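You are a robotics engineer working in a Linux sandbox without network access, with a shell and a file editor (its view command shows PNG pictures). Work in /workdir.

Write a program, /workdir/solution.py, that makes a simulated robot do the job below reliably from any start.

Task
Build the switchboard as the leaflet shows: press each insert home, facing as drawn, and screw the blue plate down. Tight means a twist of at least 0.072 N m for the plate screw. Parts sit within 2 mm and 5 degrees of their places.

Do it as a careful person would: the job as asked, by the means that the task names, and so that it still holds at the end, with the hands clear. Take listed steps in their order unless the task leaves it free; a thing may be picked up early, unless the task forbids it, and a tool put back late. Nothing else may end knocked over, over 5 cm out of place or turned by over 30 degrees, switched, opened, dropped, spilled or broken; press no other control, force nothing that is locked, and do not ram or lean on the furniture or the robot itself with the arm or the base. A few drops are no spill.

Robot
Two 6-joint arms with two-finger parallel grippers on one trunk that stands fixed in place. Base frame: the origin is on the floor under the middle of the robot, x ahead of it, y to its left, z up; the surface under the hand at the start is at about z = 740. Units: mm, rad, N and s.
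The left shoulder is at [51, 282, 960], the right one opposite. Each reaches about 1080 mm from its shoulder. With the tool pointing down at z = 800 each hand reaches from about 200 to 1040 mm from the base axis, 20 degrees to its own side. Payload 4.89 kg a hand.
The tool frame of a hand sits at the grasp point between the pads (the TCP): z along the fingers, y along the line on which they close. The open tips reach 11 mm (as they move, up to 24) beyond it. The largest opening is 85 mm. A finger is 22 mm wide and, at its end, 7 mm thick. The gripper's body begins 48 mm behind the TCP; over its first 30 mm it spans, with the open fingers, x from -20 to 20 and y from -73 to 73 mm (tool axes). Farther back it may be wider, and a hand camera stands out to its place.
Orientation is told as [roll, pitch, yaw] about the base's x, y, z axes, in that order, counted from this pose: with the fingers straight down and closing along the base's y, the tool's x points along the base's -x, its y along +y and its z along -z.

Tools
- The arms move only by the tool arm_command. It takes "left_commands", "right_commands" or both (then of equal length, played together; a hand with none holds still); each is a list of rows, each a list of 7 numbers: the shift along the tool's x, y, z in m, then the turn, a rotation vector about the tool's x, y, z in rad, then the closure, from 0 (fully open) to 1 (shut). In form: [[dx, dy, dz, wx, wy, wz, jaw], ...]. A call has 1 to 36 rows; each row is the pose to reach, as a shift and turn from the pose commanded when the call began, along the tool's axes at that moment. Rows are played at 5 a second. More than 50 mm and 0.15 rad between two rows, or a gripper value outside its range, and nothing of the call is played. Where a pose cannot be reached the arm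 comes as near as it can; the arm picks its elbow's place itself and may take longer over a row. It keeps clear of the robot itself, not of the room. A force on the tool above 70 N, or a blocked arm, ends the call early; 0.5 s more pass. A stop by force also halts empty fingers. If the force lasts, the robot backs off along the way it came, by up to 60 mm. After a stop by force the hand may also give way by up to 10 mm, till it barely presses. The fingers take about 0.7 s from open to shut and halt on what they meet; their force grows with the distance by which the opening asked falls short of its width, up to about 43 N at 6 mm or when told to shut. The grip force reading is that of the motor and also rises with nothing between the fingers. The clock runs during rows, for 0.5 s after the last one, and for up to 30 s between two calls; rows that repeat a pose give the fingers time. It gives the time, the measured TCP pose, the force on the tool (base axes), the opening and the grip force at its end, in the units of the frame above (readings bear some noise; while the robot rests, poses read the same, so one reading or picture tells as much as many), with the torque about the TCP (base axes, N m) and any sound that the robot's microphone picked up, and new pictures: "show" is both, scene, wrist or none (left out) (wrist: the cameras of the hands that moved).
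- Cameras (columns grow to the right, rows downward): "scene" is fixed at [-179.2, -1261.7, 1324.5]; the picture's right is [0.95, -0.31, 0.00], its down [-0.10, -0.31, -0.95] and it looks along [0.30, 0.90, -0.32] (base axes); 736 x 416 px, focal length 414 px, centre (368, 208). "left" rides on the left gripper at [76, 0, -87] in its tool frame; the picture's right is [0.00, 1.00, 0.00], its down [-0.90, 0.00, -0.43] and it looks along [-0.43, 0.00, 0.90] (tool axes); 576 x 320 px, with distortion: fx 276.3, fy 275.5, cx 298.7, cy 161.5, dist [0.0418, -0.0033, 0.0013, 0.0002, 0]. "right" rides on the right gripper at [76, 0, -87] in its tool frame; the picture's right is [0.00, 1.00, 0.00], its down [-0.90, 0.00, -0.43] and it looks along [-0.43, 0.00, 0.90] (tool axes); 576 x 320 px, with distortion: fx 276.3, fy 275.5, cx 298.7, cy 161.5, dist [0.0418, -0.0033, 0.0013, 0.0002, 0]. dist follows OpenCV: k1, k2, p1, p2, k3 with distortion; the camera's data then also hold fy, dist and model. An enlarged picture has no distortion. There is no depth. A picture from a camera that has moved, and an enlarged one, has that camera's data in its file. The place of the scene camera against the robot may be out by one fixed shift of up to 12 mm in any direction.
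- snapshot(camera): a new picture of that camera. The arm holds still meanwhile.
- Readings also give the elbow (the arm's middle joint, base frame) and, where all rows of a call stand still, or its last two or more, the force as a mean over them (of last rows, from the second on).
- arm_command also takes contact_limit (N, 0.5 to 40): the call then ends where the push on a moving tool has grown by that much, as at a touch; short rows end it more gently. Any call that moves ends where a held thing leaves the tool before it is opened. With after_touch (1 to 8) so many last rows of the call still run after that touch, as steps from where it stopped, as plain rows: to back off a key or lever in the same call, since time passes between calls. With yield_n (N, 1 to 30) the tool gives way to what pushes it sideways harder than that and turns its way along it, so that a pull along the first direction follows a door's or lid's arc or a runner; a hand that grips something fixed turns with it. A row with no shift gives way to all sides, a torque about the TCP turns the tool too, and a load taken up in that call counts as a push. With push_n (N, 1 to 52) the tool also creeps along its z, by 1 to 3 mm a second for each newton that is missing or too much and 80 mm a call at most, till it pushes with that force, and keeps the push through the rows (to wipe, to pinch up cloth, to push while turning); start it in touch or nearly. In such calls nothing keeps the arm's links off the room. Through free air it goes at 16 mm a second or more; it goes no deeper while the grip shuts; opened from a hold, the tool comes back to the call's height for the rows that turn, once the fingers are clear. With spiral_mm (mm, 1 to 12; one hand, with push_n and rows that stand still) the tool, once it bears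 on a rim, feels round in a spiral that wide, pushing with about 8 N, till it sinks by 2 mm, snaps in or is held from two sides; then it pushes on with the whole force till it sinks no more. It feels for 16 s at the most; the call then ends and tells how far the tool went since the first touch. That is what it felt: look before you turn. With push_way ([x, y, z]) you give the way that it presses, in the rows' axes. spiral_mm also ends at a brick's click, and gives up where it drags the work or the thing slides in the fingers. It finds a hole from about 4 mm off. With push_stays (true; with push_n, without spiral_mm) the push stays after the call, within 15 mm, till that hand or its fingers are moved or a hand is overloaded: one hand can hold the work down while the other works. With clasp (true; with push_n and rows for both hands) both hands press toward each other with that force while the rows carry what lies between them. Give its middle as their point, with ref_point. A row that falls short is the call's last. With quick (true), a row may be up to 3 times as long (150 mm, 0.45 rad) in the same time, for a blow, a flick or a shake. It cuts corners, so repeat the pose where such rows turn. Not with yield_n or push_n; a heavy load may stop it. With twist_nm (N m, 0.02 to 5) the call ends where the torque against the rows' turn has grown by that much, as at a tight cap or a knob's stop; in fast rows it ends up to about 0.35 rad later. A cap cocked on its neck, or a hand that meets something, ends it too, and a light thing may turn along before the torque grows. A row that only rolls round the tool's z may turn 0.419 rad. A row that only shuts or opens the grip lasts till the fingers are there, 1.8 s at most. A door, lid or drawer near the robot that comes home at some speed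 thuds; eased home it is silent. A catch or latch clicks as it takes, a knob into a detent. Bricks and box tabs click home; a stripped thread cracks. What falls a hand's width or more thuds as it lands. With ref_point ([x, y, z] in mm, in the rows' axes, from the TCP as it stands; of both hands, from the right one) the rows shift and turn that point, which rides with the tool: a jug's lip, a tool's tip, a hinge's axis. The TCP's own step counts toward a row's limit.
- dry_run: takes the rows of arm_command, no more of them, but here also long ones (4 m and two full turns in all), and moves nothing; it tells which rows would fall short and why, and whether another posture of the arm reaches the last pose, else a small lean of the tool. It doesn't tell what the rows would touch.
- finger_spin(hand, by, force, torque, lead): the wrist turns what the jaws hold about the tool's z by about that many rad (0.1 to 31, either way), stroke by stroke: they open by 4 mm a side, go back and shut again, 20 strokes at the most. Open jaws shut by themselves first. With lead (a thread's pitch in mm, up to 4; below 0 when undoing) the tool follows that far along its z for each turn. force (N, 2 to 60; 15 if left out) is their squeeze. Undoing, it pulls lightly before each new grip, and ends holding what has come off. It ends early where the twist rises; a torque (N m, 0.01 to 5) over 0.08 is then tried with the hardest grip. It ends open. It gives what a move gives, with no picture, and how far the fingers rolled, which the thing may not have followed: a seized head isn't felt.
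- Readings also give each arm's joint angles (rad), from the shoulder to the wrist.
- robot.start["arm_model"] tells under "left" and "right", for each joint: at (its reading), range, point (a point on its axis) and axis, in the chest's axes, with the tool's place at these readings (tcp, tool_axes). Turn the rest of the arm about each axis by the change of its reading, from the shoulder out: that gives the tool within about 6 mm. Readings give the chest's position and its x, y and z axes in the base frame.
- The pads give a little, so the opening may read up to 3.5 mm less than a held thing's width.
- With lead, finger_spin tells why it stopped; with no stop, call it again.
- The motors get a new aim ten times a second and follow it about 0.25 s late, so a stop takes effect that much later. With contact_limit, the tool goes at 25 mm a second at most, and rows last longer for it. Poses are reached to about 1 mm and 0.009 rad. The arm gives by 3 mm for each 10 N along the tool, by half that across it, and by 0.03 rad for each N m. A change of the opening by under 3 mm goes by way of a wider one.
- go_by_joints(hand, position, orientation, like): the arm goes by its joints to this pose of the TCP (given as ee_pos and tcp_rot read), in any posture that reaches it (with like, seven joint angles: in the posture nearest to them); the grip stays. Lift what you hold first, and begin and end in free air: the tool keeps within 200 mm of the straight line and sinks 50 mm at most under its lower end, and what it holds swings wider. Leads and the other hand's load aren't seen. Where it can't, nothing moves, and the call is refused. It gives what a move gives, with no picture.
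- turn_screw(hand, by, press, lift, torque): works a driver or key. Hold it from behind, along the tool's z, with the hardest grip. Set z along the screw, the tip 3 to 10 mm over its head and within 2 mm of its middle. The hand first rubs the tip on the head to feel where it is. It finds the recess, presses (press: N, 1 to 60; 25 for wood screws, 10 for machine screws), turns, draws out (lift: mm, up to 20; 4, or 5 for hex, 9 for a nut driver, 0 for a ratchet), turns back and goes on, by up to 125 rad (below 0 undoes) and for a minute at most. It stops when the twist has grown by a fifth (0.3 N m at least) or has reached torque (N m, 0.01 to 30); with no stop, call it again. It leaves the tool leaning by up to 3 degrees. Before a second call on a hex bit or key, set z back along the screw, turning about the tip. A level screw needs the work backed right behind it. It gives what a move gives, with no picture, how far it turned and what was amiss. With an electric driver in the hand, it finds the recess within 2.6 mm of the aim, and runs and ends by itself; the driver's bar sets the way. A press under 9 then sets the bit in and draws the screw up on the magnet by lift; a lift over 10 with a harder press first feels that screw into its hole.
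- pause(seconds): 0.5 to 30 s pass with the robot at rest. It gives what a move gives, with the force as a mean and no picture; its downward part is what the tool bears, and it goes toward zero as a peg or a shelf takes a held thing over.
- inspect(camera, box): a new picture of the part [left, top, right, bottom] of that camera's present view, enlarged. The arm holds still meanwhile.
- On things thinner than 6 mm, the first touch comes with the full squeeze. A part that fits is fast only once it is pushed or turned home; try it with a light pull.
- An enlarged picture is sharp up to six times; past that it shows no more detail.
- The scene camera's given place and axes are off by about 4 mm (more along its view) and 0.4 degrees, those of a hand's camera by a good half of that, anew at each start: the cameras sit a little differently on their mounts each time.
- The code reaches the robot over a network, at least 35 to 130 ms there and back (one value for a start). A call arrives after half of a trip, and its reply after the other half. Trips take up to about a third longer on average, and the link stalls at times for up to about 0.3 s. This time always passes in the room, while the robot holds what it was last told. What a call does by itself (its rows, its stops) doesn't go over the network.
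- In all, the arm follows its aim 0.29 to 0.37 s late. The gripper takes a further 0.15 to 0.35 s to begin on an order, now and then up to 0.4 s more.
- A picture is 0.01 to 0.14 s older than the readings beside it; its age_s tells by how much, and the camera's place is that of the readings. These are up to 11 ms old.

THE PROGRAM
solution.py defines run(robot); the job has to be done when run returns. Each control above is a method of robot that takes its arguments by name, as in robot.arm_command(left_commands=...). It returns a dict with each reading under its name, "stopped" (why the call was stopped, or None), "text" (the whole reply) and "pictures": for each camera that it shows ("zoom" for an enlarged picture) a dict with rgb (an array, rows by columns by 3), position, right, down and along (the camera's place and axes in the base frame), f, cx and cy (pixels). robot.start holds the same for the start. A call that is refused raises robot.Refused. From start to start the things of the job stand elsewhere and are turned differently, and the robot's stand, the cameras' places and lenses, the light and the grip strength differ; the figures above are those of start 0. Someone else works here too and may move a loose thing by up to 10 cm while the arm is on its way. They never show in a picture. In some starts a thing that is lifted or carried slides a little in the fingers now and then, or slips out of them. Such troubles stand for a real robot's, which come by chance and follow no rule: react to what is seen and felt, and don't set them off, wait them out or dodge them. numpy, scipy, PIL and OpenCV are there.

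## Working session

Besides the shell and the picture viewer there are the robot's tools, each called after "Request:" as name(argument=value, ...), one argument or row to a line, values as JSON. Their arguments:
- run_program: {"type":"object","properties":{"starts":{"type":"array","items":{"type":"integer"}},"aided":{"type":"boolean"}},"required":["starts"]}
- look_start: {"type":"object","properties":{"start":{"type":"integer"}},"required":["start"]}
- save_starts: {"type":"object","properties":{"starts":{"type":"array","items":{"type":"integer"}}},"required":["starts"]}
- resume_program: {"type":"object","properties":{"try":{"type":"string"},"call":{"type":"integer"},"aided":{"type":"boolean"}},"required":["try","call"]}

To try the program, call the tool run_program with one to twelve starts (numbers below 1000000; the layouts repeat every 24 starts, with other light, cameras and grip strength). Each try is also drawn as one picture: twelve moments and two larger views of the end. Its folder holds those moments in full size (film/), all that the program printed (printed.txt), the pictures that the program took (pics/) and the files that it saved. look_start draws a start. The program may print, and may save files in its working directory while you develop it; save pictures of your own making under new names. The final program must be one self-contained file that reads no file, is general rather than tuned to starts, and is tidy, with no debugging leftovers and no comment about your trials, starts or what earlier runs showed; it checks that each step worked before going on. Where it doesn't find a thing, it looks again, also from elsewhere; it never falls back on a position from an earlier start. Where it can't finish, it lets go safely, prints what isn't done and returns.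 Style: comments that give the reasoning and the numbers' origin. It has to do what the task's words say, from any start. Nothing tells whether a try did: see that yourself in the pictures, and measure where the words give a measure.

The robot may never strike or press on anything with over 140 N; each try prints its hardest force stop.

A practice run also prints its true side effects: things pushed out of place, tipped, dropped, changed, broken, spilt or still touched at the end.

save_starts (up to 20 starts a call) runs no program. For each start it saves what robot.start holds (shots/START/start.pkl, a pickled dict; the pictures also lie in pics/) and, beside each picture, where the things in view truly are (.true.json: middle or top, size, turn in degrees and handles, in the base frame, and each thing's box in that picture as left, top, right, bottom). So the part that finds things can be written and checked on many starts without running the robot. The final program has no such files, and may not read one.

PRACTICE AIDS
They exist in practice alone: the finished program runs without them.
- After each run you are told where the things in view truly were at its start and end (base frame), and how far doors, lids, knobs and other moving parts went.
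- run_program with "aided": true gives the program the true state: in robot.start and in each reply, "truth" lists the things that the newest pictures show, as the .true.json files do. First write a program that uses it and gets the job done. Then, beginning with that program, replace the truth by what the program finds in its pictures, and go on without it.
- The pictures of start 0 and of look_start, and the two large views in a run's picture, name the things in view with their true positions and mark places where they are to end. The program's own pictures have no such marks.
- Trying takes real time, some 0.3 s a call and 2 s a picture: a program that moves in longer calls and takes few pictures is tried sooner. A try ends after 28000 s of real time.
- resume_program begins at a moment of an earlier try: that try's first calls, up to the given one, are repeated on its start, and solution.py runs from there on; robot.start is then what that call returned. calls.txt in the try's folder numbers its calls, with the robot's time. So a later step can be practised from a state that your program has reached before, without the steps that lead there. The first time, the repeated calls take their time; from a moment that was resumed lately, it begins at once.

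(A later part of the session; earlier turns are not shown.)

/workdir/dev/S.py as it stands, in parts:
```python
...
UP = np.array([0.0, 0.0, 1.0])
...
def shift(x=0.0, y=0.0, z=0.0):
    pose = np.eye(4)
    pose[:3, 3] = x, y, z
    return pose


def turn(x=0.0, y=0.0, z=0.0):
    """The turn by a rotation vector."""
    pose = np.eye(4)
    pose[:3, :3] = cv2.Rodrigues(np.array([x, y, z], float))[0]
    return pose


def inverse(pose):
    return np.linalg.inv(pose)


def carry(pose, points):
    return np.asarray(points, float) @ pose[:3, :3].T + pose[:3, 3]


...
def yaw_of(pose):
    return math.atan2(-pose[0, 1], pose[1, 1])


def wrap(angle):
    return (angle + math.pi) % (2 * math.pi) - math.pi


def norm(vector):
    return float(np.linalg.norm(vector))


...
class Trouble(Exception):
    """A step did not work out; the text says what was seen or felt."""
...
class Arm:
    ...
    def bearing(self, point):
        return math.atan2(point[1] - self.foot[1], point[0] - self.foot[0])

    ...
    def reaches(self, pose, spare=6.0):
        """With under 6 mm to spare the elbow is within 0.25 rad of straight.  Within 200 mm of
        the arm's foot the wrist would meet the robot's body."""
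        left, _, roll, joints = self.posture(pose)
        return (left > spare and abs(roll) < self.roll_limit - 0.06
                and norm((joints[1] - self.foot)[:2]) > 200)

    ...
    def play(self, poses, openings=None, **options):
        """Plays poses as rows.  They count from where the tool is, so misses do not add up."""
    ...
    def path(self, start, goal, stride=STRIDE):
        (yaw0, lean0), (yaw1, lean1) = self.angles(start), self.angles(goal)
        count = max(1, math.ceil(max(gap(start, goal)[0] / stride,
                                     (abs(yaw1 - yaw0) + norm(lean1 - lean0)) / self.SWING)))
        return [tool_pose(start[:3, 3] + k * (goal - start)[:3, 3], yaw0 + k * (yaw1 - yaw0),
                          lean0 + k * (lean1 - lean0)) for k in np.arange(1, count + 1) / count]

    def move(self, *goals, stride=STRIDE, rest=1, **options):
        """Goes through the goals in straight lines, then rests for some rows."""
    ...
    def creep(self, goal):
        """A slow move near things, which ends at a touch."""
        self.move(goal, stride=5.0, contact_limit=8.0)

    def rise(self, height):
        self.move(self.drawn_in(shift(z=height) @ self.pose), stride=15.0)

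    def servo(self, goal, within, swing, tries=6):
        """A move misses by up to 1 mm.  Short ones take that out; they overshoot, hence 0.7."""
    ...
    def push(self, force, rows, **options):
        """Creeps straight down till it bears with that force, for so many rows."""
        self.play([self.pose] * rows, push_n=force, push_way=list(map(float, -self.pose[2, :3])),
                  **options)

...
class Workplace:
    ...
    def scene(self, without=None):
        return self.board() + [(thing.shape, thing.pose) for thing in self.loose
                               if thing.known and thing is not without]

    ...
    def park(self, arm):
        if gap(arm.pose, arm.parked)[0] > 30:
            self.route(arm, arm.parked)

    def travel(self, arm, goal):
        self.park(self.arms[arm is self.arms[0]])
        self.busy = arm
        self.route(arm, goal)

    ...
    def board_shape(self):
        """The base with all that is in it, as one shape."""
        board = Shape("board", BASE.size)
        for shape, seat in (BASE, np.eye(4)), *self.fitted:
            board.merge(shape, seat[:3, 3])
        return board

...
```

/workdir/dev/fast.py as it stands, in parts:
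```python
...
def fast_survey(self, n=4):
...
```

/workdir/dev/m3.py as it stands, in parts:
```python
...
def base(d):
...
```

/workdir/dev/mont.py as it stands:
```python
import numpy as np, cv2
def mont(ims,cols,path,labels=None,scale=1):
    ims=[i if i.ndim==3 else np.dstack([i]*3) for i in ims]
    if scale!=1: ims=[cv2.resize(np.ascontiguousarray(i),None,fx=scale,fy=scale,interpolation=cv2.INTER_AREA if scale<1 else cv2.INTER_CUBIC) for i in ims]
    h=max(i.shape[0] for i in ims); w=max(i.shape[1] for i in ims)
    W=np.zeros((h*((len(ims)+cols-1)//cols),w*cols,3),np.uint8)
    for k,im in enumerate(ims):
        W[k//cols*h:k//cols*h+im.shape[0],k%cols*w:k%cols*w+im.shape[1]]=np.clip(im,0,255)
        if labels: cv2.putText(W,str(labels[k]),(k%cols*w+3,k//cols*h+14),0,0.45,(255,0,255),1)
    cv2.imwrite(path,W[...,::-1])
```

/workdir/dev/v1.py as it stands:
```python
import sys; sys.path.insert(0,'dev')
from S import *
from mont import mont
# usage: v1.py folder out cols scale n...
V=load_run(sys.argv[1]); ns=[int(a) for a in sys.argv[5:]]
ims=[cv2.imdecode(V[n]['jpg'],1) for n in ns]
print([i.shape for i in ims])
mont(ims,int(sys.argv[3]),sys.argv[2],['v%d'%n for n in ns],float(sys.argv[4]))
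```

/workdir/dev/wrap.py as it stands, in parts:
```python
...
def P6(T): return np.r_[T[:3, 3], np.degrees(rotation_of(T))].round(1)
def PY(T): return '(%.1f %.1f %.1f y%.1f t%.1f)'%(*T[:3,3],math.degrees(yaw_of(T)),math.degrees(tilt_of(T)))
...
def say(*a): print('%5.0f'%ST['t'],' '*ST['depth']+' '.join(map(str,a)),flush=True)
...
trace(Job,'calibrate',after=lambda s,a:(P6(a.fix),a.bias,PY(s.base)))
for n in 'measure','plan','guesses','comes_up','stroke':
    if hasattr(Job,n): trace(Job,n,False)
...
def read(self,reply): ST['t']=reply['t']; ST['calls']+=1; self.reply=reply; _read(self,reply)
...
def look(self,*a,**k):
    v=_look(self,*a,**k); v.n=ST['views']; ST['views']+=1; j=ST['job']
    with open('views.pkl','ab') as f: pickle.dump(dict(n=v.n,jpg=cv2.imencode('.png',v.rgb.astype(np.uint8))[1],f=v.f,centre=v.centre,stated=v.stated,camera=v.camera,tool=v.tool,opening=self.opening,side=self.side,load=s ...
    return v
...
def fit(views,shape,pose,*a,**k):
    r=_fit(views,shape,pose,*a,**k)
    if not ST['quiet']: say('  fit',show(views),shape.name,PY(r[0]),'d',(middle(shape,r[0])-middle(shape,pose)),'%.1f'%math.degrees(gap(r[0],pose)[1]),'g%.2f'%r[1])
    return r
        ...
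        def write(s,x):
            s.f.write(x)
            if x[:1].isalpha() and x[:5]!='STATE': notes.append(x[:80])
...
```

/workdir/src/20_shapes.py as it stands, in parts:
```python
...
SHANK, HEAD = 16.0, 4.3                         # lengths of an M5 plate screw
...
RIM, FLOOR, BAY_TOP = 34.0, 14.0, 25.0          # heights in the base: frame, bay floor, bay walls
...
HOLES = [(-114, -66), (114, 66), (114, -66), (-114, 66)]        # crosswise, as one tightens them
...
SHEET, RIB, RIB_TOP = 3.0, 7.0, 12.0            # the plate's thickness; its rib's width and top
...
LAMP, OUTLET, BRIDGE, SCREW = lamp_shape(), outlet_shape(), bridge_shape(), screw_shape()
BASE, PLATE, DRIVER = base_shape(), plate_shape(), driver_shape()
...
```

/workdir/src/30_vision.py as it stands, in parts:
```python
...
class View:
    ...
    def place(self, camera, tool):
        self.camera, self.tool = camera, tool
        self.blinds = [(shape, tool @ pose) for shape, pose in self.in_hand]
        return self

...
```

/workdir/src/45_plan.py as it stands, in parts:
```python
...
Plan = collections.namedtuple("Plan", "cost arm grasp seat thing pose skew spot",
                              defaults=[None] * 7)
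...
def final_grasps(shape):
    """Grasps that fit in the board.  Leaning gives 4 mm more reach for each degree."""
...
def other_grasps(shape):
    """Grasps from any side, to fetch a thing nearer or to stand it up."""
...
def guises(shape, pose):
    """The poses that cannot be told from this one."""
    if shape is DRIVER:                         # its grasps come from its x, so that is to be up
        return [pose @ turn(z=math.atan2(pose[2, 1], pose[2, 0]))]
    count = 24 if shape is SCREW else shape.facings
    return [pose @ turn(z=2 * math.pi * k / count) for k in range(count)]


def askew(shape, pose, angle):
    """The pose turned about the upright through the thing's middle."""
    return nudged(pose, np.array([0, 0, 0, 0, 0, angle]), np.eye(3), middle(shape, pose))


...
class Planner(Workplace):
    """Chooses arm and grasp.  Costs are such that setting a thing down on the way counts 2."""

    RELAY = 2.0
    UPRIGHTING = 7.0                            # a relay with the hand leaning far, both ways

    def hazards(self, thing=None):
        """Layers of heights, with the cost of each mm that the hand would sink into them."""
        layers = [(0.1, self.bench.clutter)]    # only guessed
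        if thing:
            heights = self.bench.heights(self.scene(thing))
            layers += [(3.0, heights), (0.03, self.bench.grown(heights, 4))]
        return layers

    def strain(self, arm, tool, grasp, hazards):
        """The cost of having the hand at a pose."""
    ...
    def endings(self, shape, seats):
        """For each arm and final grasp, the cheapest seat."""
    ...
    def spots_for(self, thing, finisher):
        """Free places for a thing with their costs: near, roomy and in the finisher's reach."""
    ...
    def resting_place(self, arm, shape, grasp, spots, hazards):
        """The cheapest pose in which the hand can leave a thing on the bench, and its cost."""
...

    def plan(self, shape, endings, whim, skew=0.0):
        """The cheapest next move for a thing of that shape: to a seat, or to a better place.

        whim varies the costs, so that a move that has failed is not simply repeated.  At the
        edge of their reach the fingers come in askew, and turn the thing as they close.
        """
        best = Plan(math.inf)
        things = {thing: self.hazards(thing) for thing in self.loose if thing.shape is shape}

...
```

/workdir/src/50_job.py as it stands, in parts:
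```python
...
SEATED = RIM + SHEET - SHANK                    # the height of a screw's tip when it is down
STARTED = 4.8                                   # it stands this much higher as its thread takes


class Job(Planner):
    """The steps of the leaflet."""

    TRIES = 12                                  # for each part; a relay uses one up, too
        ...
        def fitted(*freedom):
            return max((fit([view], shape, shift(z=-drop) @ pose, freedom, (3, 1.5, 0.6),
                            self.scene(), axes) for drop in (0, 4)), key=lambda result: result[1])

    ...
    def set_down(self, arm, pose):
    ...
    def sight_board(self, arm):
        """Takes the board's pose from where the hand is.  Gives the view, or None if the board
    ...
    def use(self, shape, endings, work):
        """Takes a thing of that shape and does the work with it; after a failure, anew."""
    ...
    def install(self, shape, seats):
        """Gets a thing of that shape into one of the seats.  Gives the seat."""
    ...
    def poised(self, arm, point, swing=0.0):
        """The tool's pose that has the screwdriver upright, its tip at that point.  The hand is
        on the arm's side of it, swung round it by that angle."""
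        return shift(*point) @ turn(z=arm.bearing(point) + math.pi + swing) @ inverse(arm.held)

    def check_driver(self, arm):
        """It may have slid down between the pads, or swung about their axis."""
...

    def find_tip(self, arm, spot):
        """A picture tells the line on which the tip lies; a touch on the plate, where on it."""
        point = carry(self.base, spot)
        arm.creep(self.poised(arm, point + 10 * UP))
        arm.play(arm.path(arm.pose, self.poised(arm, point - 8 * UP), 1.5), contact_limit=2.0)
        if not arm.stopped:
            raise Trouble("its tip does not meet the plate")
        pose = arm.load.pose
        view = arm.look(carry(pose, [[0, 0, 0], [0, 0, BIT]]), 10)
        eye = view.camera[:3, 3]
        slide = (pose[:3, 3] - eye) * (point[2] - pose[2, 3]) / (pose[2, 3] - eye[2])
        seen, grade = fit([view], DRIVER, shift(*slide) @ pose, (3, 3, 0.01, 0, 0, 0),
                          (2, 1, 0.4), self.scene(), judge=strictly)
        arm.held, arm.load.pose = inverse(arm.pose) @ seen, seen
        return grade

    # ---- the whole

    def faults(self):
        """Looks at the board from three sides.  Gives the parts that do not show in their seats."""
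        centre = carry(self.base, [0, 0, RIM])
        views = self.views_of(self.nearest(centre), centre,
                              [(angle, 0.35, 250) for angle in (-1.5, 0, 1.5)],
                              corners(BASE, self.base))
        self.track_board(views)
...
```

```bash
cd /workdir && grep -n "use screwdriver" runs/028_start{5,8}/out.txt; sed -n '/use screwdriver/,$p' runs/028_start5/out.txt | cut -c1-220; grep -v "  fit" runs/028_start8/out.txt | sed -n '/use screwdriver/,$p' | cut -c1-260
```

```text
runs/028_start5/out.txt:80:  198 > use screwdriver  
runs/028_start8/out.txt:101:  286 > use screwdriver  
  198 > use screwdriver  
  198  < plan screwdriver [Plan(0.00 right None w26  seat(0.0 0.0 0.0 y-0.0 t0.0))] 0.00 -> Plan(9.43 right screwdriver(818.4 -441.6 745.3 y-11.8 t86.3) w33 [671.4 -412.6 771.1 y-11 l0.01] spot(922.8 -280.0 745.8 y-0.0 t
  198  > pick Plan(9.43 right screwdriver(818.4 -441.6 745.3 y-11.8 t86.3) w33 [671.4 -412.6 771.1 y-11 l0.01] spot(922.8 -280.0 745.8 y-0.0 t86.6))
  202     rec [v33] screwdriver (817.5 -441.8 745.3 y-11.3 t86.3) d [-0.8  0.1 -0. ] 0.1 g0.78
  208   < servo (670.6 -412.4 771.1 y-11.3 t179.6) 0.60 0.02 -> None [-0.2 -0.1  0.2]
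  208     fit [v34] screwdriver (816.5 -442.5 745.3 y-11.5 t86.3) d [-0.9 -0.4 -0. ] 0.2 g0.64
  208   < servo (669.7 -412.7 771.1 y-11.5 t179.6) 1.00 0.04 -> None [0.7 0.2 0.3]
  210   < grip 0 -> None tq-0.02 [670.5 -412.6 771.4 y-11 l0.01] F[1.3 1.  0.1] w33.5  
  210     fit [v35] screwdriver (816.7 -441.8 745.4 y-11.2 t86.3) d [-0.  -0.4 -0. ] 0.0 g0.57
  211   < comes_up right -> True 
  211  > set_down right (922.8 -280.0 745.8 y-0.0 t86.6)
  214      fit [v36] screwdriver (922.7 -279.8 800.5 y0.1 t86.6) d [ 0.   0.  -1.1] 0.0 g0.60
  214      fit [v36] screwdriver (922.7 -279.8 800.4 y0.1 t86.6) d [0.  0.  2.8] 0.0 g0.59
  214      fit [v36] screwdriver (922.6 -279.7 798.7 y0.1 t85.7) d [ 0.   0.2 -1.3] 0.9 g0.50
  214      fit [v36] screwdriver (922.8 -279.7 802.8 y0.1 t87.6) d [0.  0.2 3.4] 1.0 g0.59
  214   < check_hold right -> None [-148.9   -0.5   27.1    0.   -85.9    0. ]
  219   < servo (773.6 -279.6 774.3 y0.0 t179.4) 2 0.05 -> None [ 0.  -0.4  0.4]
  222   < push 3 10 -> None tq0.03 [773.7 -279.8 771.4 y0 l0.01] F[0.4 0.4 2.1] w33.5  
  224   < push 3 10 -> None tq-0.01 [773.7 -279.8 771.4 y0 l0.01] F[ 0.1 -0.2  2.7] w33.5  
  228   < grip 41.00 -> None tq-0.03 [773.7 -279.8 771.4 y0 l0.01] F[ 0.1 -0.8 -0.3] w41.6  
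  230  < plan screwdriver [Plan(0.00 right None w26  seat(0.0 0.0 0.0 y-0.0 t0.0))] 0.00 -> Plan(9.31 right screwdriver(923.0 -280.0 745.8 y-0.0 t86.6) w33 [773.1 -280.0 771.0 y-0 l0.01] spot(1002.8 -280.0 745.8 y-0.0 t8
  230  > pick Plan(9.31 right screwdriver(923.0 -280.0 745.8 y-0.0 t86.6) w33 [773.1 -280.0 771.0 y-0 l0.01] spot(1002.8 -280.0 745.8 y-0.0 t86.6))
  232     rec [v37] screwdriver (923.1 -279.5 745.8 y0.1 t86.6) d [ 0.1  0.4 -0. ] 0.1 g0.77
  238   < servo (773.2 -279.7 771.0 y0.1 t179.4) 0.60 0.02 -> None [ 0.2 -0.1  0.4]
  238     fit [v38] screwdriver (922.7 -279.7 745.8 y0.0 t86.6) d [-0.4 -0.1 -0. ] 0.0 g0.64
  238   < servo (772.8 -279.8 771.0 y0.0 t179.4) 1.00 0.04 -> None [ 0.6 -0.   0.4]
  240   < grip 0 -> None tq0.00 [773.4 -279.8 771.4 y0 l0.01] F[0.6 0.  0.1] w33.5  
  240     fit [v39] screwdriver (922.7 -279.9 745.8 y-0.0 t86.6) d [-0.  -0.1 -0. ] 0.1 g0.61
  241   < comes_up right -> True 
  241  > set_down right (1002.8 -280.0 745.8 y-0.0 t86.6)
  244      fit [v40] screwdriver (1002.8 -280.4 800.2 y-0.0 t86.6) d [ 0.  -0.  -0.6] 0.0 g0.60
  244      fit [v40] screwdriver (1002.8 -280.4 800.1 y-0.0 t86.6) d [ 0.  -0.   3.3] 0.0 g0.60
  244      fit [v40] screwdriver (1002.7 -280.5 798.6 y-0.0 t85.8) d [ 0.  -0.1 -0.8] 0.8 g0.50
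  244      fit [v40] screwdriver (1002.9 -280.5 802.1 y-0.0 t87.4) d [ 0.  -0.1  3.7] 0.9 g0.60
  244   < check_hold right -> None [-149.    -0.4   27.2    0.1  -85.9    0.1]
  250   < servo (853.5 -280.0 774.5 y0.1 t179.4) 2 0.05 -> None [-0.1  0.4 -0.2]
  253   < push 3 10 -> None tq0.00 [853.5 -279.5 771.3 y0 l0.01] F[-0.9  0.   2.6] w33.5  
  255   < push 3 10 -> None tq-0.01 [853.6 -279.5 771.3 y-0 l0.01] F[ 0.8 -0.3  3.2] w33.5  
  258   < grip 41.00 -> None tq0.01 [853.4 -280.8 770.3 y-0 l0.01] F[0.5 0.5 0.7] w41.1  
  260 ! use the work with the screwdriver failed again and again
Stopped: the work with the screwdriver failed again and again.  Not put in: screwdriver.  Screws tight: 0 of 4.
  260 > recover
  286 > use screwdriver  
  286  < plan screwdriver [Plan(0.00 right None w26  seat(0.0 0.0 0.0 y-0.0 t0.0))] 0.00 -> Plan(1.88 right screwdriver(724.3 -540.7 744.6 y1.1 t86.2) w26 [597.8 -544.0 766.8 y-178 l0.78] seat(0.0 0.0 0.0 y-0.0 t0.0)) 
  286  > pick Plan(1.88 right screwdriver(724.3 -540.7 744.6 y1.1 t86.2) w26 [597.8 -544.0 766.8 y-178 l0.78] seat(0.0 0.0 0.0 y-0.0 t0.0))
  293     rec [v42] screwdriver (724.8 -541.3 744.6 y1.3 t86.2) d [ 0.5 -0.2 -0. ] 0.2 g0.75
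  301   < servo (598.3 -544.2 766.8 y-178.7 t135.0) 0.60 0.02 -> None [-0.3  0.3  0.1]
  301   < servo (597.7 -544.0 766.8 y-178.6 t135.0) 1.00 0.04 -> None [0.3 0.1 0.1]
  303   < grip 0 -> None tq-0.01 [597.9 -543.9 767.0 y-179 l0.79] F[0.8 0.3 0.8] w27.2  
  304   < comes_up right -> True 
  315  > check_driver right
  315  < track_board [v46] -> True (684.0 -190.5 739.6 y-90.3 t0.0)
  315  HELD [ 72.9   0.2 104.9 168.4   0.  -63.4] 27.2
  315  > find_tip right [-99. -66.  37.]
  321  < find_tip -> 0.69 
  321  HELD [ 73.2   0.8 105.6 168.4   0.  -63.4] tip[13.6  0.8  0. ] F[-0.4  0.3 -0.5] tw0.003 ght hand): the force on the tool changed 
  323  < track_board [v49] -> True (684.1 -190.4 739.7 y-90.3 t0.0)
  338  K 0 tip[-0.1 -0.4 11.5] F[ 0.1  0.1 -0.6] tw-0.039   | tip[-0.7  0.   6.8] F[-0.7 -0.2  5.5] tw-0.031   | tip[-0.1  0.6  5.2] F[0.5 2.2 8.4] tw-0.034   swing -0.89 [(-103.0, 776.0)]
  353  K 1 tip[-0.  -0.5 10.8] F[ 1.1 -0.3 -1.2] tw0.056   | tip[-0.5  0.8  6.4] F[-0.1  0.6  7.8] tw0.008   | tip[0.9 0.8 5.4] F[-0.4  0.   7.7] tw0.022   swing -0.89 [(166.0, 775.0)]
  362  K 2 tip[-0.3  0.1 10.1] F[ 0.1  0.  -0.6] tw0.012   | tip[-0.9  0.5  6.2] F[-0.3  0.7  6.1] tw-0.015   | tip[-0.5  0.2  6.3] F[ 0.3 -0.1  0.9] tw0.025 ght hand): the torque grew by the amount  swing 0.88 [(166.0, 775.0)]
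  372  K 3 tip[-0.7  0.1 11.1] F[-0.6 -0.2 -2. ] tw-0.009   | tip[-0.2  0.2  6.5] F[-2.4  0.2  7.6] tw-0.036   | tip[0.7 0.5 5.1] F[-0.3  0.3  6.4] tw0.027   swing -0.88 [(77.0, 775.0)]
  383  K 4 tip[-0.6 -0.3 10.6] F[-0.1  0.2 -1.1] tw-0.002   |  | tip[1.8 1.6 8. ] F[ 0.4 -0.8  1.1] tw0.000 ight hand): the torque grew by the amoun  swing -0.88 [(-21.0, 775.0)]
  385  < track_board [v61] -> True (683.5 -190.8 739.6 y-89.7 t0.0)
  395  K 5 tip[-0.9  0.4 13.3] F[-1.1  0.5 -0.4] tw-0.007   |  | tip[-1.2  0.6  2.3] F[-0.4  0.3  0.8] tw0.036 ight hand): the torque grew by the amoun  swing -0.76 [(-114.0, 775.0)]
  403  K 6 tip[0.6 0.5 6.6] F[-0.1 -0.5 -0.7] tw-0.000   |  | tip[0.3 1.3 0.4] F[1.  0.9 0.7] tw-0.013 ight hand): the torque grew by the amoun  swing 0.49 [(-114.0, 775.0)]
  411  K 7 tip[-0.1  0.7  6.9] F[-1.1  0.1 -0.9] tw-0.036   |  | tip[1.7 0.8 0.8] F[ 0.6 -2.   5.9] tw0.028   swing -0.88 [(-114.0, 775.0)]
  418  K 8 tip[-0.3 -1.3  7.3] F[ 0.5 -0.7 -1.6] tw-0.012   |  | tip[ 0.5 -0.3  0.7] F[0.9 1.4 1. ] tw0.002 ght hand): the torque grew by the amount  swing 0.89 [(-114.0, 775.0)]
  426  K 9 tip[ 0.2 -0.1  6.6] F[-0.2  0.1 -1. ] tw0.007   |  | tip[0.8 1.1 0.8] F[ 1.6 -1.   5. ] tw-0.032   swing -0.88 [(-114.0, 775.0)]
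  428  < track_board [v66] -> True (683.3 -190.9 739.6 y-89.7 t0.0)
  438  K 10 tip[-0.2  0.5  6.4] F[-0.8 -0.5 -0.5] tw-0.011   |  | tip[1.  1.4 1.1] F[ 0.3 -0.1  0.1] tw0.030 ight hand): the torque grew by the amoun  swing -0.88 [(-114.0, 775.0)]
  448  K 11 tip[-0.3  0.9  6.5] F[ 0.6 -0.2 -1. ] tw-0.031   |  | tip[1.7 1.2 1.4] F[-0.3 -0.2 -0.4] tw-0.016 ight hand): the torque grew by the amoun  swing -0.88 [(-114.0, 775.0)]
  459  K 12 tip[0.5 0.4 6.4] F[ 0.5 -0.5 -1. ] tw0.008   |  | tip[ 0.2 -0.5 -2.7] F[ 0.  -0.3 -1.2] tw0.004   swing -0.87 [(-114.0, 775.0)]
  469  K 13 tip[-1.   0.3  6.6] F[ 0.  -0.5 -0.6] tw-0.009   |  | tip[ -0.2  -0.6 -13.7] F[-1.9  0.7 -0.8] tw-0.003   swing -0.88 [(-114.0, 775.0)]
  479  K 14 tip[0.6 1.1 6.6] F[ 0.8 -0.4 -0.4] tw0.032   |  | tip[  0.2  -0.7 -21.6] F[ 0.1 -0.9 -0.6] tw0.011   swing -0.88 [(-114.0, 775.0)]
  480  < track_board [v70] -> True (683.8 -190.5 739.7 y-90.0 t0.0)
  491  K 15 tip[-0.7  0.6  5.9] F[-0.5  0.  -0.8] tw0.012   |  | tip[  0.6  -1.6 -31.8] F[-1.3 -0.8 -0.6] tw0.007   swing -0.89 [(-114.0, 775.0)]
  502  K 16 tip[-0.2  0.5  6.7] F[ 0.6 -0.1 -0.6] tw0.009   |  | tip[  0.2  -0.8 -25. ] F[ 0.8 -0.2 -1.7] tw-0.021   swing -0.88 [(-114.0, 775.0)]
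  509  K 17 tip[-0.9  0.4  6.2] F[-0.4 -0.6 -1.6] tw-0.005   |  | tip[1.5 0.8 2.3] F[0.8 0.4 0.2] tw0.030 ght hand): the torque grew by the amount  swing 0.74 [(-114.0, 775.0)]
  524  > set_down right (724.2 -542.6 744.8 y1.1 t86.3)
  526   > check_driver right
  529   < servo (596.9 -544.2 774.1 y-179.3 t142.7) 2 0.05 -> None [0.4 1.  0.2]
  532   < push 3 10 -> None tq0.01 [597.3 -543.3 770.2 y-179 l0.66] F[ 0.7 -1.3  2.5] w25.9  
  535   < push 3 10 -> None tq-0.01 [597.3 -543.3 770.2 y-179 l0.66] F[0.9 0.3 2.2] w25.9  
  538   < grip 34.00 -> None tq0.01 [597.4 -543.3 770.3 y-179 l0.65] F[ 0.6  0.9 -0.3] w34.3  
  540 < use -> Plan(1.88 right screwdriver(724.7 -541.6 744.8 y1.1 t86.3) w26 [597.8 -544.0 766.8 y-178 l0.78] seat(0.0 0.0 0.0 y-0.0 t0.0)) 
  540 > recover
```

```bash
cd /workdir && sed -n '/use screwdriver/,$p' runs/028_start8/out.txt | grep "fit.*screwdriver" | cut -c1-150 | head -40; python3 dev/v1.py runs/028_start8 v/a.png 5 0.62 43 44 45 46 47 48 50 51 52 53 54 55 56 57 58 59 60 62 63 64 >/dev/null
```

```text
  301     fit [v43] screwdriver (724.1 -541.0 744.6 y1.4 t86.2) d [-0.6  0.2  0. ] 0.1 g0.83
  303     fit [v44] screwdriver (724.0 -541.2 744.9 y1.2 t86.3) d [-0.2  0.  -0. ] 0.1 g0.85
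  315     fit [v45] screwdriver (619.2 -91.1 821.9 y-149.6 t0.2) d [0.  0.2 0.3] 0.1 g0.79
  315     fit [v45] screwdriver (619.2 -91.2 821.8 y-149.6 t0.2) d [0.2 0.3 0.3] 4.0 g0.80
  315     fit [v45] screwdriver (619.2 -91.1 821.9 y-149.6 t0.3) d [-0.1  0.1  0.4] 3.8 g0.74
  315     fit [v45] screwdriver (622.5 -89.3 818.0 y-149.6 t2.4) d [-0.1  0.1  1.4] 2.3 g0.38
  315     fit [v45] screwdriver (612.4 -94.7 818.9 y-149.6 t3.9) d [-0.2  0.1  2.1] 0.1 g0.13
  315     fit [v45] screwdriver (622.9 -89.0 817.6 y-149.6 t2.7) d [-0.1  0.   0.9] 1.4 g0.31
  321     fit [v47] screwdriver (619.3 -89.8 776.6 y-149.6 t0.2) d [-0.6  0.4  0. ] 0.0 g0.69
  323    fit [v48] screwdriver (619.7 -90.7 792.3 y-149.6 t0.2) d [0.5 0.2 0. ] 0.0 g0.67
  328    fit [v50] screwdriver (618.4 -76.1 788.2 y-98.1 t0.4) d [ 0.1 -0.1  0. ] 0.0 g0.00
  331    fit [v51] screwdriver (619.4 -75.2 783.5 y-97.5 t0.4) d [0.7 0.2 0. ] 0.0 g0.00
  338    fit [v52] screwdriver (619.2 -75.5 781.9 y160.9 t0.3) d [-0.   0.5  0. ] 0.0 g0.78
  343    fit [v53] screwdriver (617.5 -75.8 787.5 y-97.9 t0.2) d [-0.7  0.3  0. ] 0.0 g0.00
  346    fit [v54] screwdriver (618.5 -75.7 783.1 y-98.0 t0.3) d [-1.  -0.1  0. ] 0.0 g0.00
  353    fit [v55] screwdriver (618.0 -75.8 782.1 y160.9 t0.5) d [-1.5  1.2  0. ] 0.0 g0.78
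  358    fit [v56] screwdriver (618.1 -75.9 786.8 y-97.6 t0.3) d [-0.7 -0.2  0. ] 0.0 g0.00
  361    fit [v57] screwdriver (618.2 -75.6 782.9 y-98.0 t0.2) d [-1.  -0.4  0. ] 0.0 g0.00
  362    fit [v58] screwdriver (618.1 -75.7 783.0 y-97.9 t0.2) d [-0.7 -0.2  0. ] 0.0 g0.00
  368    fit [v59] screwdriver (618.1 -76.0 783.2 y-98.0 t0.1) d [-0.8 -0.1  0. ] 0.0 g0.00
  383    fit [v60] screwdriver (616.4 -77.6 784.7 y161.3 t0.6) d [-3.8  0.3  0. ] 0.0 g0.88
  390    fit [v62] screwdriver (616.9 -80.2 789.9 y-97.7 t0.2) d [-0.3 -3.8  0. ] 0.0 g0.00
  395    fit [v63] screwdriver (610.9 -74.2 779.0 y168.1 t0.3) d [-6.4  1.9 -0. ] 0.0 g0.81
  403    fit [v64] screwdriver (614.2 -83.1 777.0 y-120.3 t0.2) d [-3.8 -5.6  0. ] 0.0 g0.00
  418    fit [v65] screwdriver (615.8 -84.9 777.4 y-97.6 t0.2) d [-0.7 -7.1  0. ] 0.0 g0.09
  432    fit [v67] screwdriver (616.7 -82.8 783.0 y-98.1 t0.3) d [-0.4 -5.7  0. ] 0.0 g0.00
  438    fit [v68] screwdriver (610.6 -76.2 777.7 y161.4 t0.5) d [-7.5  2.1 -0. ] 0.0 g0.69
  448    fit [v69] screwdriver (604.4 -74.8 777.9 y161.4 t0.3) d [-13.4   4.1   0. ] 0.0 g0.68
  485    fit [v71] screwdriver (618.7 -78.0 782.6 y-97.8 t0.5) d [ 0.4 -2.1  0. ] 0.0 g0.00
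  491    fit [v72] screwdriver (616.1 -77.1 744.9 y160.9 t0.5) d [0. 0. 0.] 0.0 g0.00
  509    fit [v73] screwdriver (617.5 -84.7 779.0 y-105.9 t0.1) d [-1.1 -6.6  0. ] 0.0 g0.22
  526      fit [v74] screwdriver (725.0 -543.0 805.7 y1.7 t88.9) d [2.1 0.3 0.1] 2.7 g0.60
  526      fit [v74] screwdriver (725.6 -542.9 810.5 y1.7 t91.7) d [ 2.7  0.3 -0.1] 1.6 g0.53
  526      fit [v74] screwdriver (723.9 -543.3 799.2 y1.5 t85.2) d [1.3 0.2 0.3] 3.0 g0.65
  526      fit [v74] screwdriver (725.4 -543.0 807.9 y1.7 t90.2) d [-2.6  0.2  0.3] 4.0 g0.55
  526      fit [v74] screwdriver (726.0 -542.9 814.6 y1.7 t94.0) d [-1.7  0.1  0.2] 3.8 g0.70
  526      fit [v74] screwdriver (724.3 -543.3 800.4 y1.5 t85.9) d [-3.5  0.2  0.5] 3.7 g0.68
```

View /workdir/v/a.png

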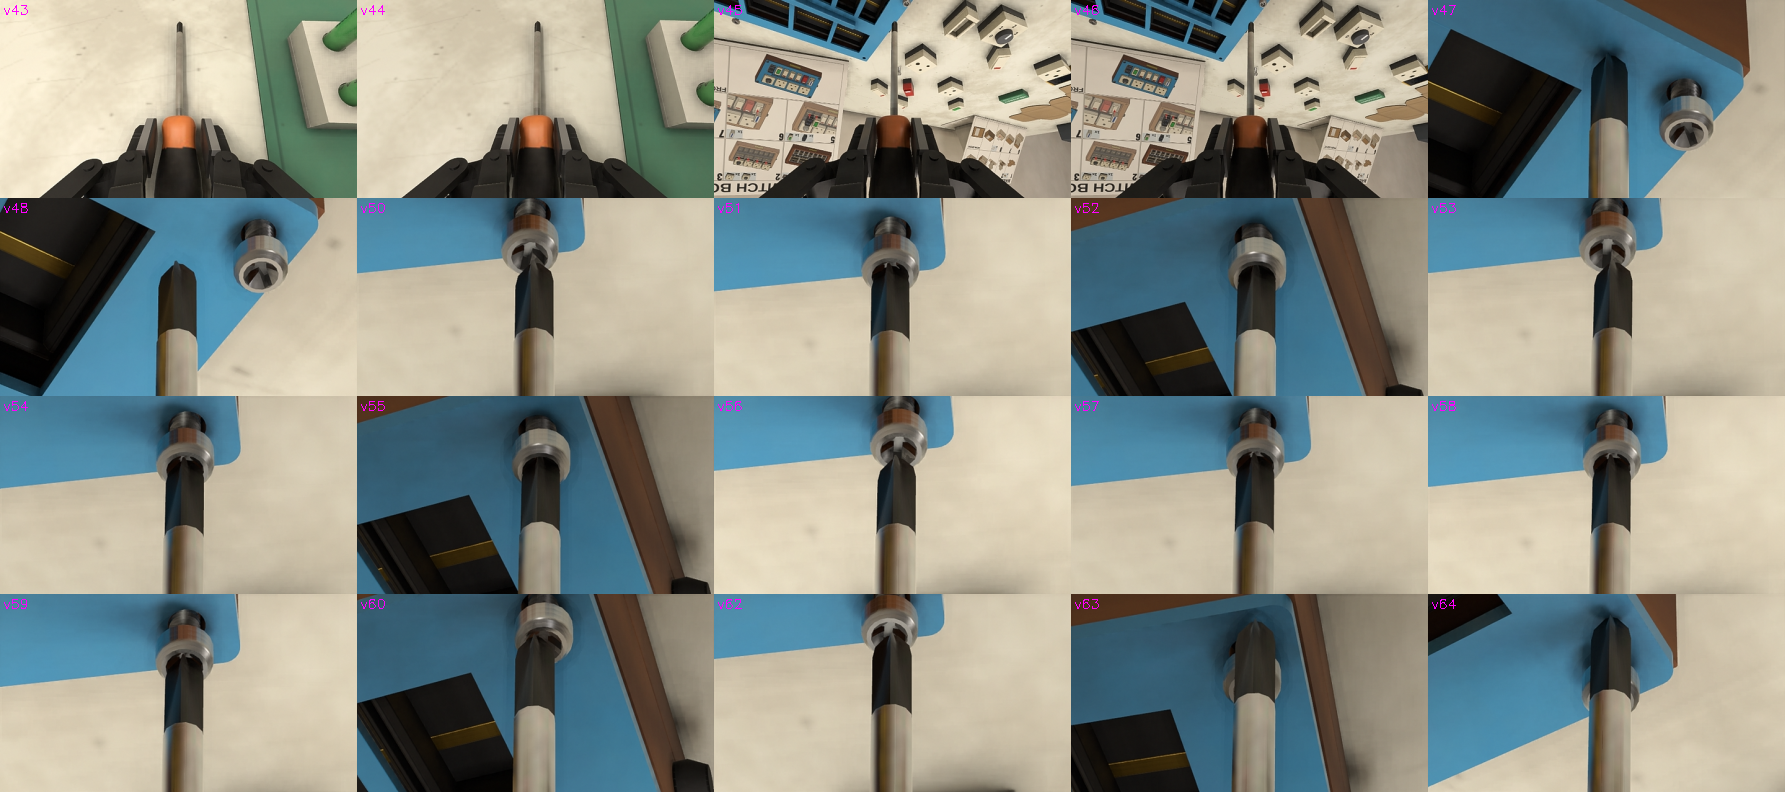

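```bash
cd /workdir && python3 - <<'E'
import sys,re; sys.path.insert(0,'dev')
from sub import sub
s=open('src/45_plan.py').read()
a=s.index('    def plan(self')
s=s[:a]+'''    def plan(self, shape, endings, whim):
        """The cheapest next move for a thing of that shape: to a seat, or to a better place.

        whim varies the costs, so that a move that has failed is not simply repeated.  At the
        edge of their reach the fingers come in askew, and turn the thing as they close.
        """
        best = Plan(math.inf)
        things = {thing: self.hazards(thing) for thing in self.loose if thing.shape is shape}

        def picks(thing, arm, grasp, skew):
            toll = (grasp.toll + 0.3 * (arm is not self.busy) + self.SKEW * skew
                    + whim * self.chance.random())
            return min((Plan(toll + self.strain(arm, askew(shape, pose, angle) @ grasp.tool, grasp,
                                                things[thing]),
                             arm, grasp, None, thing, pose, angle)
                        for pose in guises(shape, thing.pose) for angle in {skew, -skew}),
                       key=lambda plan: plan.cost)

        skews = 0.0, 0.15, 0.3, 0.45
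        for skew, thing, ending in itertools.product(skews, things, endings):
            if self.SKEW * skew + ending.cost < best.cost:
                plan = picks(thing, ending.arm, ending.grasp, skew)
                if plan.cost + ending.cost < best.cost:
                    best = plan._replace(cost=plan.cost + ending.cost, seat=ending.seat)
        rest = self.RELAY + endings[0].cost
        for skew, thing in itertools.product(skews, things):
            if self.SKEW * skew + rest >= best.cost:
                break
            spots = self.spots_for(thing, endings[0].arm)
            for plan in sorted((picks(thing, arm, grasp, skew) for arm in self.arms
                                for grasp in final_grasps(shape) + other_grasps(shape)),
                               key=lambda plan: plan.cost):
                if plan.cost + rest < best.cost:
                    cost, spot = self.resting_place(plan.arm, shape, plan.grasp, spots,
                                                    things[thing])
                    if plan.cost + rest + cost < best.cost:
                        best = plan._replace(cost=plan.cost + rest + cost, spot=spot)
        if not best.arm:
            raise Trouble("no arm can get at it")
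        return best
'''
s=s.replace('''    UPRIGHTING = 7.0 ''','''    SKEW = 12.0                                 # for each rad that the fingers come in askew
    UPRIGHTING = 7.0 ''')
open('src/45_plan.py','w').write(s)

s=open('src/50_job.py').read()
a=s.index('    def find_tip('); b=s.index('    # ---- the whole')
s=s[:a]+'''    def sight_tip(self, arm, pose, freedom):
        """Fits the tip, and the corner of the board under it, in one enlarged picture."""
        view = arm.look(pose[None, :3, 3], 28)
        seen, grade = fit([view], DRIVER, pose, freedom, (2.5, 1.2, 0.5), self.scene(),
                          pose[:3, :3], lambda marks, outline: marks)
        if grade < self.FAINT:
            raise Trouble("its tip does not show where it should be")
        arm.held, arm.load.pose = inverse(arm.pose) @ seen, seen
        view.blinds.append((DRIVER, seen))
        seen, grade = fit([view], self.board_shape(), self.base, (1, 1, 0.01, 0, 0, 0.002))
        if grade > self.LIKELY:
            self.base = seen

    def find_tip(self, arm, hole):
        """A picture tells the line on which the tip lies; a touch on the plate, where on it."""
        spot = hole - [math.copysign(15, hole[0]), 0, 0]
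        for _ in range(3):
            self.travel(arm, self.poised(arm, carry(self.base, spot + 45 * UP)))
            self.check_driver(arm)
            if self.sight_board(arm):
                break
        point = carry(self.base, spot)
        arm.move(self.poised(arm, point + 40 * UP))
        arm.creep(self.poised(arm, point + 8 * UP))
        arm.play(arm.path(arm.pose, self.poised(arm, point - 6 * UP), 1.5), contact_limit=2.0)
        if not arm.stopped:
            raise Trouble("its tip does not meet the plate")
        tip, eye = arm.load.pose[:3, 3], (arm.pose @ arm.mount @ arm.fix)[:3, 3]
        slide = (tip - eye) * (point[2] - tip[2]) / (tip[2] - eye[2])
        self.sight_tip(arm, shift(*slide) @ arm.load.pose, (3, 3, 0.01, 0, 0, 0))
        arm.move(self.poised(arm, point + (HOVER + 3) * UP), stride=6.0)

    def stroke(self, arm, hole, twist=None, press=None):
        """Turns a screw on by a quarter turn, swinging the hand round the screwdriver.  Gives the
        height of the tip over the plate, and whether the screw bore the twist."""
        def rows(start, end):
            point = carry(self.base, hole + HOVER * UP)
            return [self.poised(arm, point, swing) for swing in
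                    np.linspace(start, end, math.ceil(abs(end - start) / arm.SWING) + 1)]

        swing = wrap(yaw_of(arm.load.pose) - arm.bearing(arm.load.pose[:3, 3]) - math.pi)
        out = [shift(z=(self.base[2, 3] + hole[2] + HOVER - arm.load.pose[2, 3])) @ arm.pose]
        arm.play(out * 2 + rows(swing, SWEEP) + rows(SWEEP, SWEEP))
        self.sight_tip(arm, arm.load.pose, (0.1, 0.1, 0.01, 0.02, 0.05, 0))
        arm.servo(rows(SWEEP, SWEEP)[0], 0.6, 0.05, 3)
        arm.push(press or PRESS, 6)
        start = arm.load.pose[:3, 3]
        height = start[2] - self.base[2, 3] - hole[2]
        arm.play([shift(*start) @ turn(z=-angle) @ shift(*-start) @ arm.pose
                  for angle in np.linspace(0, 2 * SWEEP, 14)[1:]],
                 push_n=press or PRESS, push_way=list(map(float, -arm.pose[2, :3])), twist_nm=twist or TWIST)
        return min(height, arm.load.pose[2, 3] - self.base[2, 3] - hole[2]), "torque" in arm.stopped

'''+s[b:]
s=s.replace('''as its thread takes
''','''as its thread takes
HOVER = STARTED + HEAD + 2                      # the tip's height over the plate between strokes
SWEEP = 0.88                                    # to each side: a quarter turn, and the tip's play
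PRESS = 8.0
TWIST = 0.14
''')
open('src/50_job.py','w').write(s)
E
cat > dev/xf.py <<'E'

# ---- dev: strokes with the side-held driver
def _build(self):
    self.park(self.arms[1]); fast_survey(self, 4)
    arm = self.arms[0]; robot = arm.robot
    listed = [t['centre'] for t in robot.start['truth'] if t['name'] == 'plate screw']
    self.install(PLATE, [shift(z=RIM)])
    keep = [t for t in self.loose if t.shape is SCREW and any(norm(t.pose[:2, 3] - c[:2]) < 10 for c in listed)]
    if keep: self.loose = keep + [t for t in self.loose if t.shape is not SCREW]
    free = sorted([shift(x, y, SEATED) for x, y in HOLES], key=lambda s: norm(((self.base @ s)[:3, 3] - arm.foot)[:2]))
    self.install(SCREW, [free[2]])
    seat = self.fitted[1][1]; hx, hy = seat[:2, 3]; hole = np.array([hx, hy, RIM + SHEET])
    def truth():
        T = robot.snapshot(camera=arm.side)['truth']; p = (self.base @ seat)[:2, 3]
        return [(t['yaw'], t['centre'][2]) for t in T if t['name'] == 'plate screw' and norm(np.array(t['centre'][:2]) - p) < 12]
    def twist():
        tip = arm.load.pose[:3, 3]; return arm.reply['right_ft_torque'][2] + np.cross((arm.pose[:3, 3] - tip) / 1000, arm.force)[2]
    def tip(): return carry(inverse(self.base), arm.load.pose[:3, 3]) - [hx, hy, RIM + SHEET]
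    def st(): return 'tip%s F%s tw%.3f %s %s' % (tip(), arm.force, twist(), arm.stopped[30:50], [l for l in arm.text.split('\n') if l.startswith(('heard', 'the '))] or '')
    def work(arm, _):
        home = arm.load.pose
        arm.rise(130); self.find_tip(arm, hole); stops = 0
        def one(*a):
            h, stop = self.stroke(arm, hole, *a)
            self.fitted[1] = SCREW, shift(hx, hy, SEATED + np.clip(h - 0.5, 0, STARTED))
            say('K', a, '%.1f' % h, st(), 'swing %.2f' % wrap(yaw_of(arm.load.pose) - arm.bearing(arm.load.pose[:3, 3]) - math.pi), truth(), P6(arm.held)[:3], PY(self.base))
            return stop
        for k in range(34):
            stops = (stops + 1) * one()
            if stops == 3: break
        for tw, pr in (0.2, 8), (0.2, 8), (0.3, 8), (0.3, 15), (0.45, 20), (0.6, 30): one(tw, pr)
        arm.rise(150)
        pose = next(p for p in (askew(DRIVER, home, a) for a in (0, .1, -.1, .2, -.2, .3, -.3)) if arm.reaches(p @ inverse(arm.held)))
        self.travel(arm, shift(z=130) @ pose @ inverse(arm.held)); self.check_hold = self.check_driver; self.set_down(arm, shift(z=-12) @ pose)
    self.TRIES = 1
    self.use(DRIVER, lambda: [Plan(0.0, arm, final_grasps(DRIVER)[0], np.eye(4))], work)
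Job.build=_build
E
sed -i "s/'comes_up','stroke'/'comes_up'/" dev/wrap.py; sed -i "s/    self.TRIES = 1/    self.TRIES = 2/" dev/xf.py; dev/mk.sh dev/wrap.py dev/fast.py dev/xf.py
```

```text
(no output)
```

Request:
run_program(
  starts=[5,8,13],
  aided=true,
)

```text
start 5: the program ran to its end; ended at 468 s after 244 calls; force stops 0; side effects: none; picture: runs/029_start5/film.png
truly, at the start (base frame, mm): wooden switchboard base middle [805.0, -52.0, 757.0], turned -98.0 degrees; blue face plate middle [797.0, -284.0, 746.0], turned 2.0 degrees; three pin socket middle [978.0, 13.0, 755.0], turned -78.0 degrees; three pin socket middle [650.0, 407.0, 755.0], turned 23.0 degrees; three pin socket middle [786.0, 355.0, 755.0], turned 19.0 degrees; iron regulator middle [884.0, 131.0, 759.0], turned 68.0 degrees; fuse base middle [801.0, 184.0, 755.0], turned 147.0 degrees; red main switch middle [667.0, 170.0, 757.0], turned 75.0 degrees; cream switch middle [779.0, 434.0, 757.0], turned -121.0 degrees; cream switch middle [813.0, 125.0, 757.0], turned 70.0 degrees; cream switch middle [650.0, 332.0, 757.0], turned 130.0 degrees; green pilot lamp middle [662.0, 260.0, 756.0], turned 114.0 degrees; black charging outlet middle [947.0, 296.0, 755.0], turned -138.0 degrees; white fuse bridge middle [716.0, 188.0, 752.0], turned -9.0 degrees; plate screw middle [742.0, 139.0, 750.0], turned 0.0 degrees; plate screw middle [953.0, -45.0, 750.0], turned 64.0 degrees
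truly, at the end (base frame, mm): wooden switchboard base middle [799.0, -33.0, 757.0], turned -99.0 degrees; blue face plate middle [800.0, -34.0, 780.0], turned -99.0 degrees; three pin socket middle [650.0, 407.0, 755.0], turned 23.0 degrees; three pin socket middle [786.0, 355.0, 755.0], turned 19.0 degrees; iron regulator middle [884.0, 131.0, 759.0], turned 68.0 degrees; fuse base middle [801.0, 184.0, 755.0], turned 147.0 degrees; red main switch middle [667.0, 170.0, 757.0], turned 75.0 degrees; cream switch middle [779.0, 434.0, 757.0], turned -121.0 degrees; cream switch middle [813.0, 125.0, 757.0], turned 70.0 degrees; cream switch middle [650.0, 332.0, 757.0], turned 130.0 degrees; green pilot lamp middle [662.0, 260.0, 756.0], turned 114.0 degrees; black charging outlet middle [947.0, 296.0, 755.0], turned -138.0 degrees; white fuse bridge middle [716.0, 188.0, 752.0], turned -9.0 degrees; plate screw middle [630.0, 49.0, 750.0], turned 121.0 degrees; plate screw middle [674.0, -146.0, 750.0], turned 38.0 degrees
482s real, 173 calls, 60 views
The screwdriver: its tip does not show where it should be; trying again.
Stopped: the work with the screwdriver failed again and again.  Not put in: scre

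start 8: the program ran to its end; ended at 814 s after 444 calls; force stops 0; side effects: none; picture: runs/029_start8/film.png
truly, at the start (base frame, mm): wooden switchboard base middle [685.0, -190.0, 757.0], turned -91.0 degrees; blue face plate middle [645.0, -430.0, 746.0], turned 0.0 degrees; three pin socket middle [727.0, 32.0, 755.0], turned 166.0 degrees; three pin socket middle [780.0, 171.0, 755.0], turned 87.0 degrees; three pin socket middle [606.0, 291.0, 755.0], turned -4.0 degrees; iron regulator middle [597.0, 87.0, 759.0], turned 100.0 degrees; fuse base middle [622.0, 22.0, 755.0], turned 92.0 degrees; red main switch middle [838.0, 79.0, 757.0], turned 134.0 degrees; cream switch middle [878.0, 14.0, 757.0], turned -26.0 degrees; cream switch middle [929.0, 111.0, 757.0], turned -8.0 degrees; cream switch middle [641.0, 152.0, 757.0], turned -53.0 degrees; green pilot lamp middle [857.0, 278.0, 756.0], turned -91.0 degrees; black charging outlet middle [550.0, -272.0, 755.0], turned 108.0 degrees; white fuse bridge middle [493.0, 61.0, 752.0], turned -7.0 degrees; plate screw middle [579.0, -192.0, 750.0], turned 24.0 degrees; plate screw middle [790.0, 20.0, 750.0], turned 151.0 degrees
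truly, at the end (base frame, mm): wooden switchboard base middle [677.0, -193.0, 757.0], turned -94.0 degrees; blue face plate middle [676.0, -194.0, 780.0], turned -94.0 degrees; three pin socket middle [727.0, 32.0, 755.0], turned 166.0 degrees; three pin socket middle [780.0, 171.0, 755.0], turned 87.0 degrees; three pin socket middle [606.0, 291.0, 755.0], turned -4.0 degrees; iron regulator middle [597.0, 87.0, 759.0], turned 100.0 degrees; fuse base middle [622.0, 22.0, 755.0], turned 92.0 degrees; red main switch middle [838.0, 79.0, 757.0], turned 134.0 degrees; cream switch middle [878.0, 14.0, 757.0], turned -26.0 degrees; cream switch middle [929.0, 111.0, 757.0], turned -8.0 degrees; cream switch middle [641.0, 152.0, 757.0], turned -53.0 degrees; green pilot lamp middle [857.0, 278.0, 756.0], turned -91.0 degrees; black charging outlet middle [550.0, -272.0, 755.0], turned 108.0 degrees; white fuse bridge middle [493.0, 61.0, 752.0], turned -7.0 degrees; plate screw middle [735.0, -312.0, 771.0], turned -80.0 degrees; plate screw middle [791.0, -265.0, 750.0], turned 65.0 degrees
787s real, 321 calls, 88 views
The screwdriver: its tip does not show where it should be; trying again.
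While getting clear: it has swung in the fingers
The screwdriver: it left the fingers; trying again.
Stopped: the work with the screwdriver failed again and again.  Not put in: scre

start 13: the program ran to its end; ended at 546 s after 284 calls; force stops 0; side effects: none; picture: runs/029_start13/film.png
truly, at the start (base frame, mm): wooden switchboard base middle [713.0, -236.0, 757.0], turned -92.0 degrees; blue face plate middle [695.0, -492.0, 746.0], turned -8.0 degrees; three pin socket middle [786.0, 99.0, 755.0], turned -56.0 degrees; three pin socket middle [835.0, 4.0, 755.0], turned 81.0 degrees; three pin socket middle [860.0, 217.0, 755.0], turned 110.0 degrees; iron regulator middle [625.0, -17.0, 759.0], turned -178.0 degrees; fuse base middle [815.0, -67.0, 755.0], turned -161.0 degrees; red main switch middle [630.0, 131.0, 757.0], turned -173.0 degrees; cream switch middle [986.0, 88.0, 757.0], turned 82.0 degrees; cream switch middle [902.0, -170.0, 757.0], turned 133.0 degrees; cream switch middle [866.0, 133.0, 757.0], turned -20.0 degrees; green pilot lamp middle [731.0, 22.0, 756.0], turned -125.0 degrees; black charging outlet middle [554.0, -28.0, 755.0], turned 170.0 degrees; white fuse bridge middle [715.0, 106.0, 752.0], turned 100.0 degrees; plate screw middle [571.0, 132.0, 750.0], turned 142.0 degrees; plate screw middle [606.0, -296.0, 750.0], turned -65.0 degrees
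truly, at the end (base frame, mm): wooden switchboard base middle [717.0, -240.0, 757.0], turned -93.0 degrees; blue face plate middle [713.0, -242.0, 780.0], turned -91.0 degrees; three pin socket middle [786.0, 99.0, 755.0], turned -56.0 degrees; three pin socket middle [835.0, 4.0, 755.0], turned 81.0 degrees; three pin socket middle [860.0, 217.0, 755.0], turned 110.0 degrees; iron regulator middle [625.0, -17.0, 759.0], turned -178.0 degrees; red main switch middle [630.0, 131.0, 757.0], turned -173.0 degrees; cream switch middle [986.0, 88.0, 757.0], turned 82.0 degrees; cream switch middle [902.0, -170.0, 757.0], turned 133.0 degrees; cream switch middle [866.0, 133.0, 757.0], turned -20.0 degrees; green pilot lamp middle [731.0, 22.0, 756.0], turned -125.0 degrees; black charging outlet middle [554.0, -28.0, 755.0], turned 170.0 degrees; white fuse bridge middle [715.0, 106.0, 752.0], turned 100.0 degrees; plate screw middle [571.0, 132.0, 750.0], turned 142.0 degrees; plate screw middle [618.0, -86.0, 750.0], turned 55.0 degrees; plate screw middle [866.0, -299.0, 750.0], turned 19.0 degrees
544s real, 207 calls, 63 views
The screwdriver: its tip does not show where it should be; trying again.
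Stopped: the work with the screwdriver failed again and again.  Not put in: scre
```

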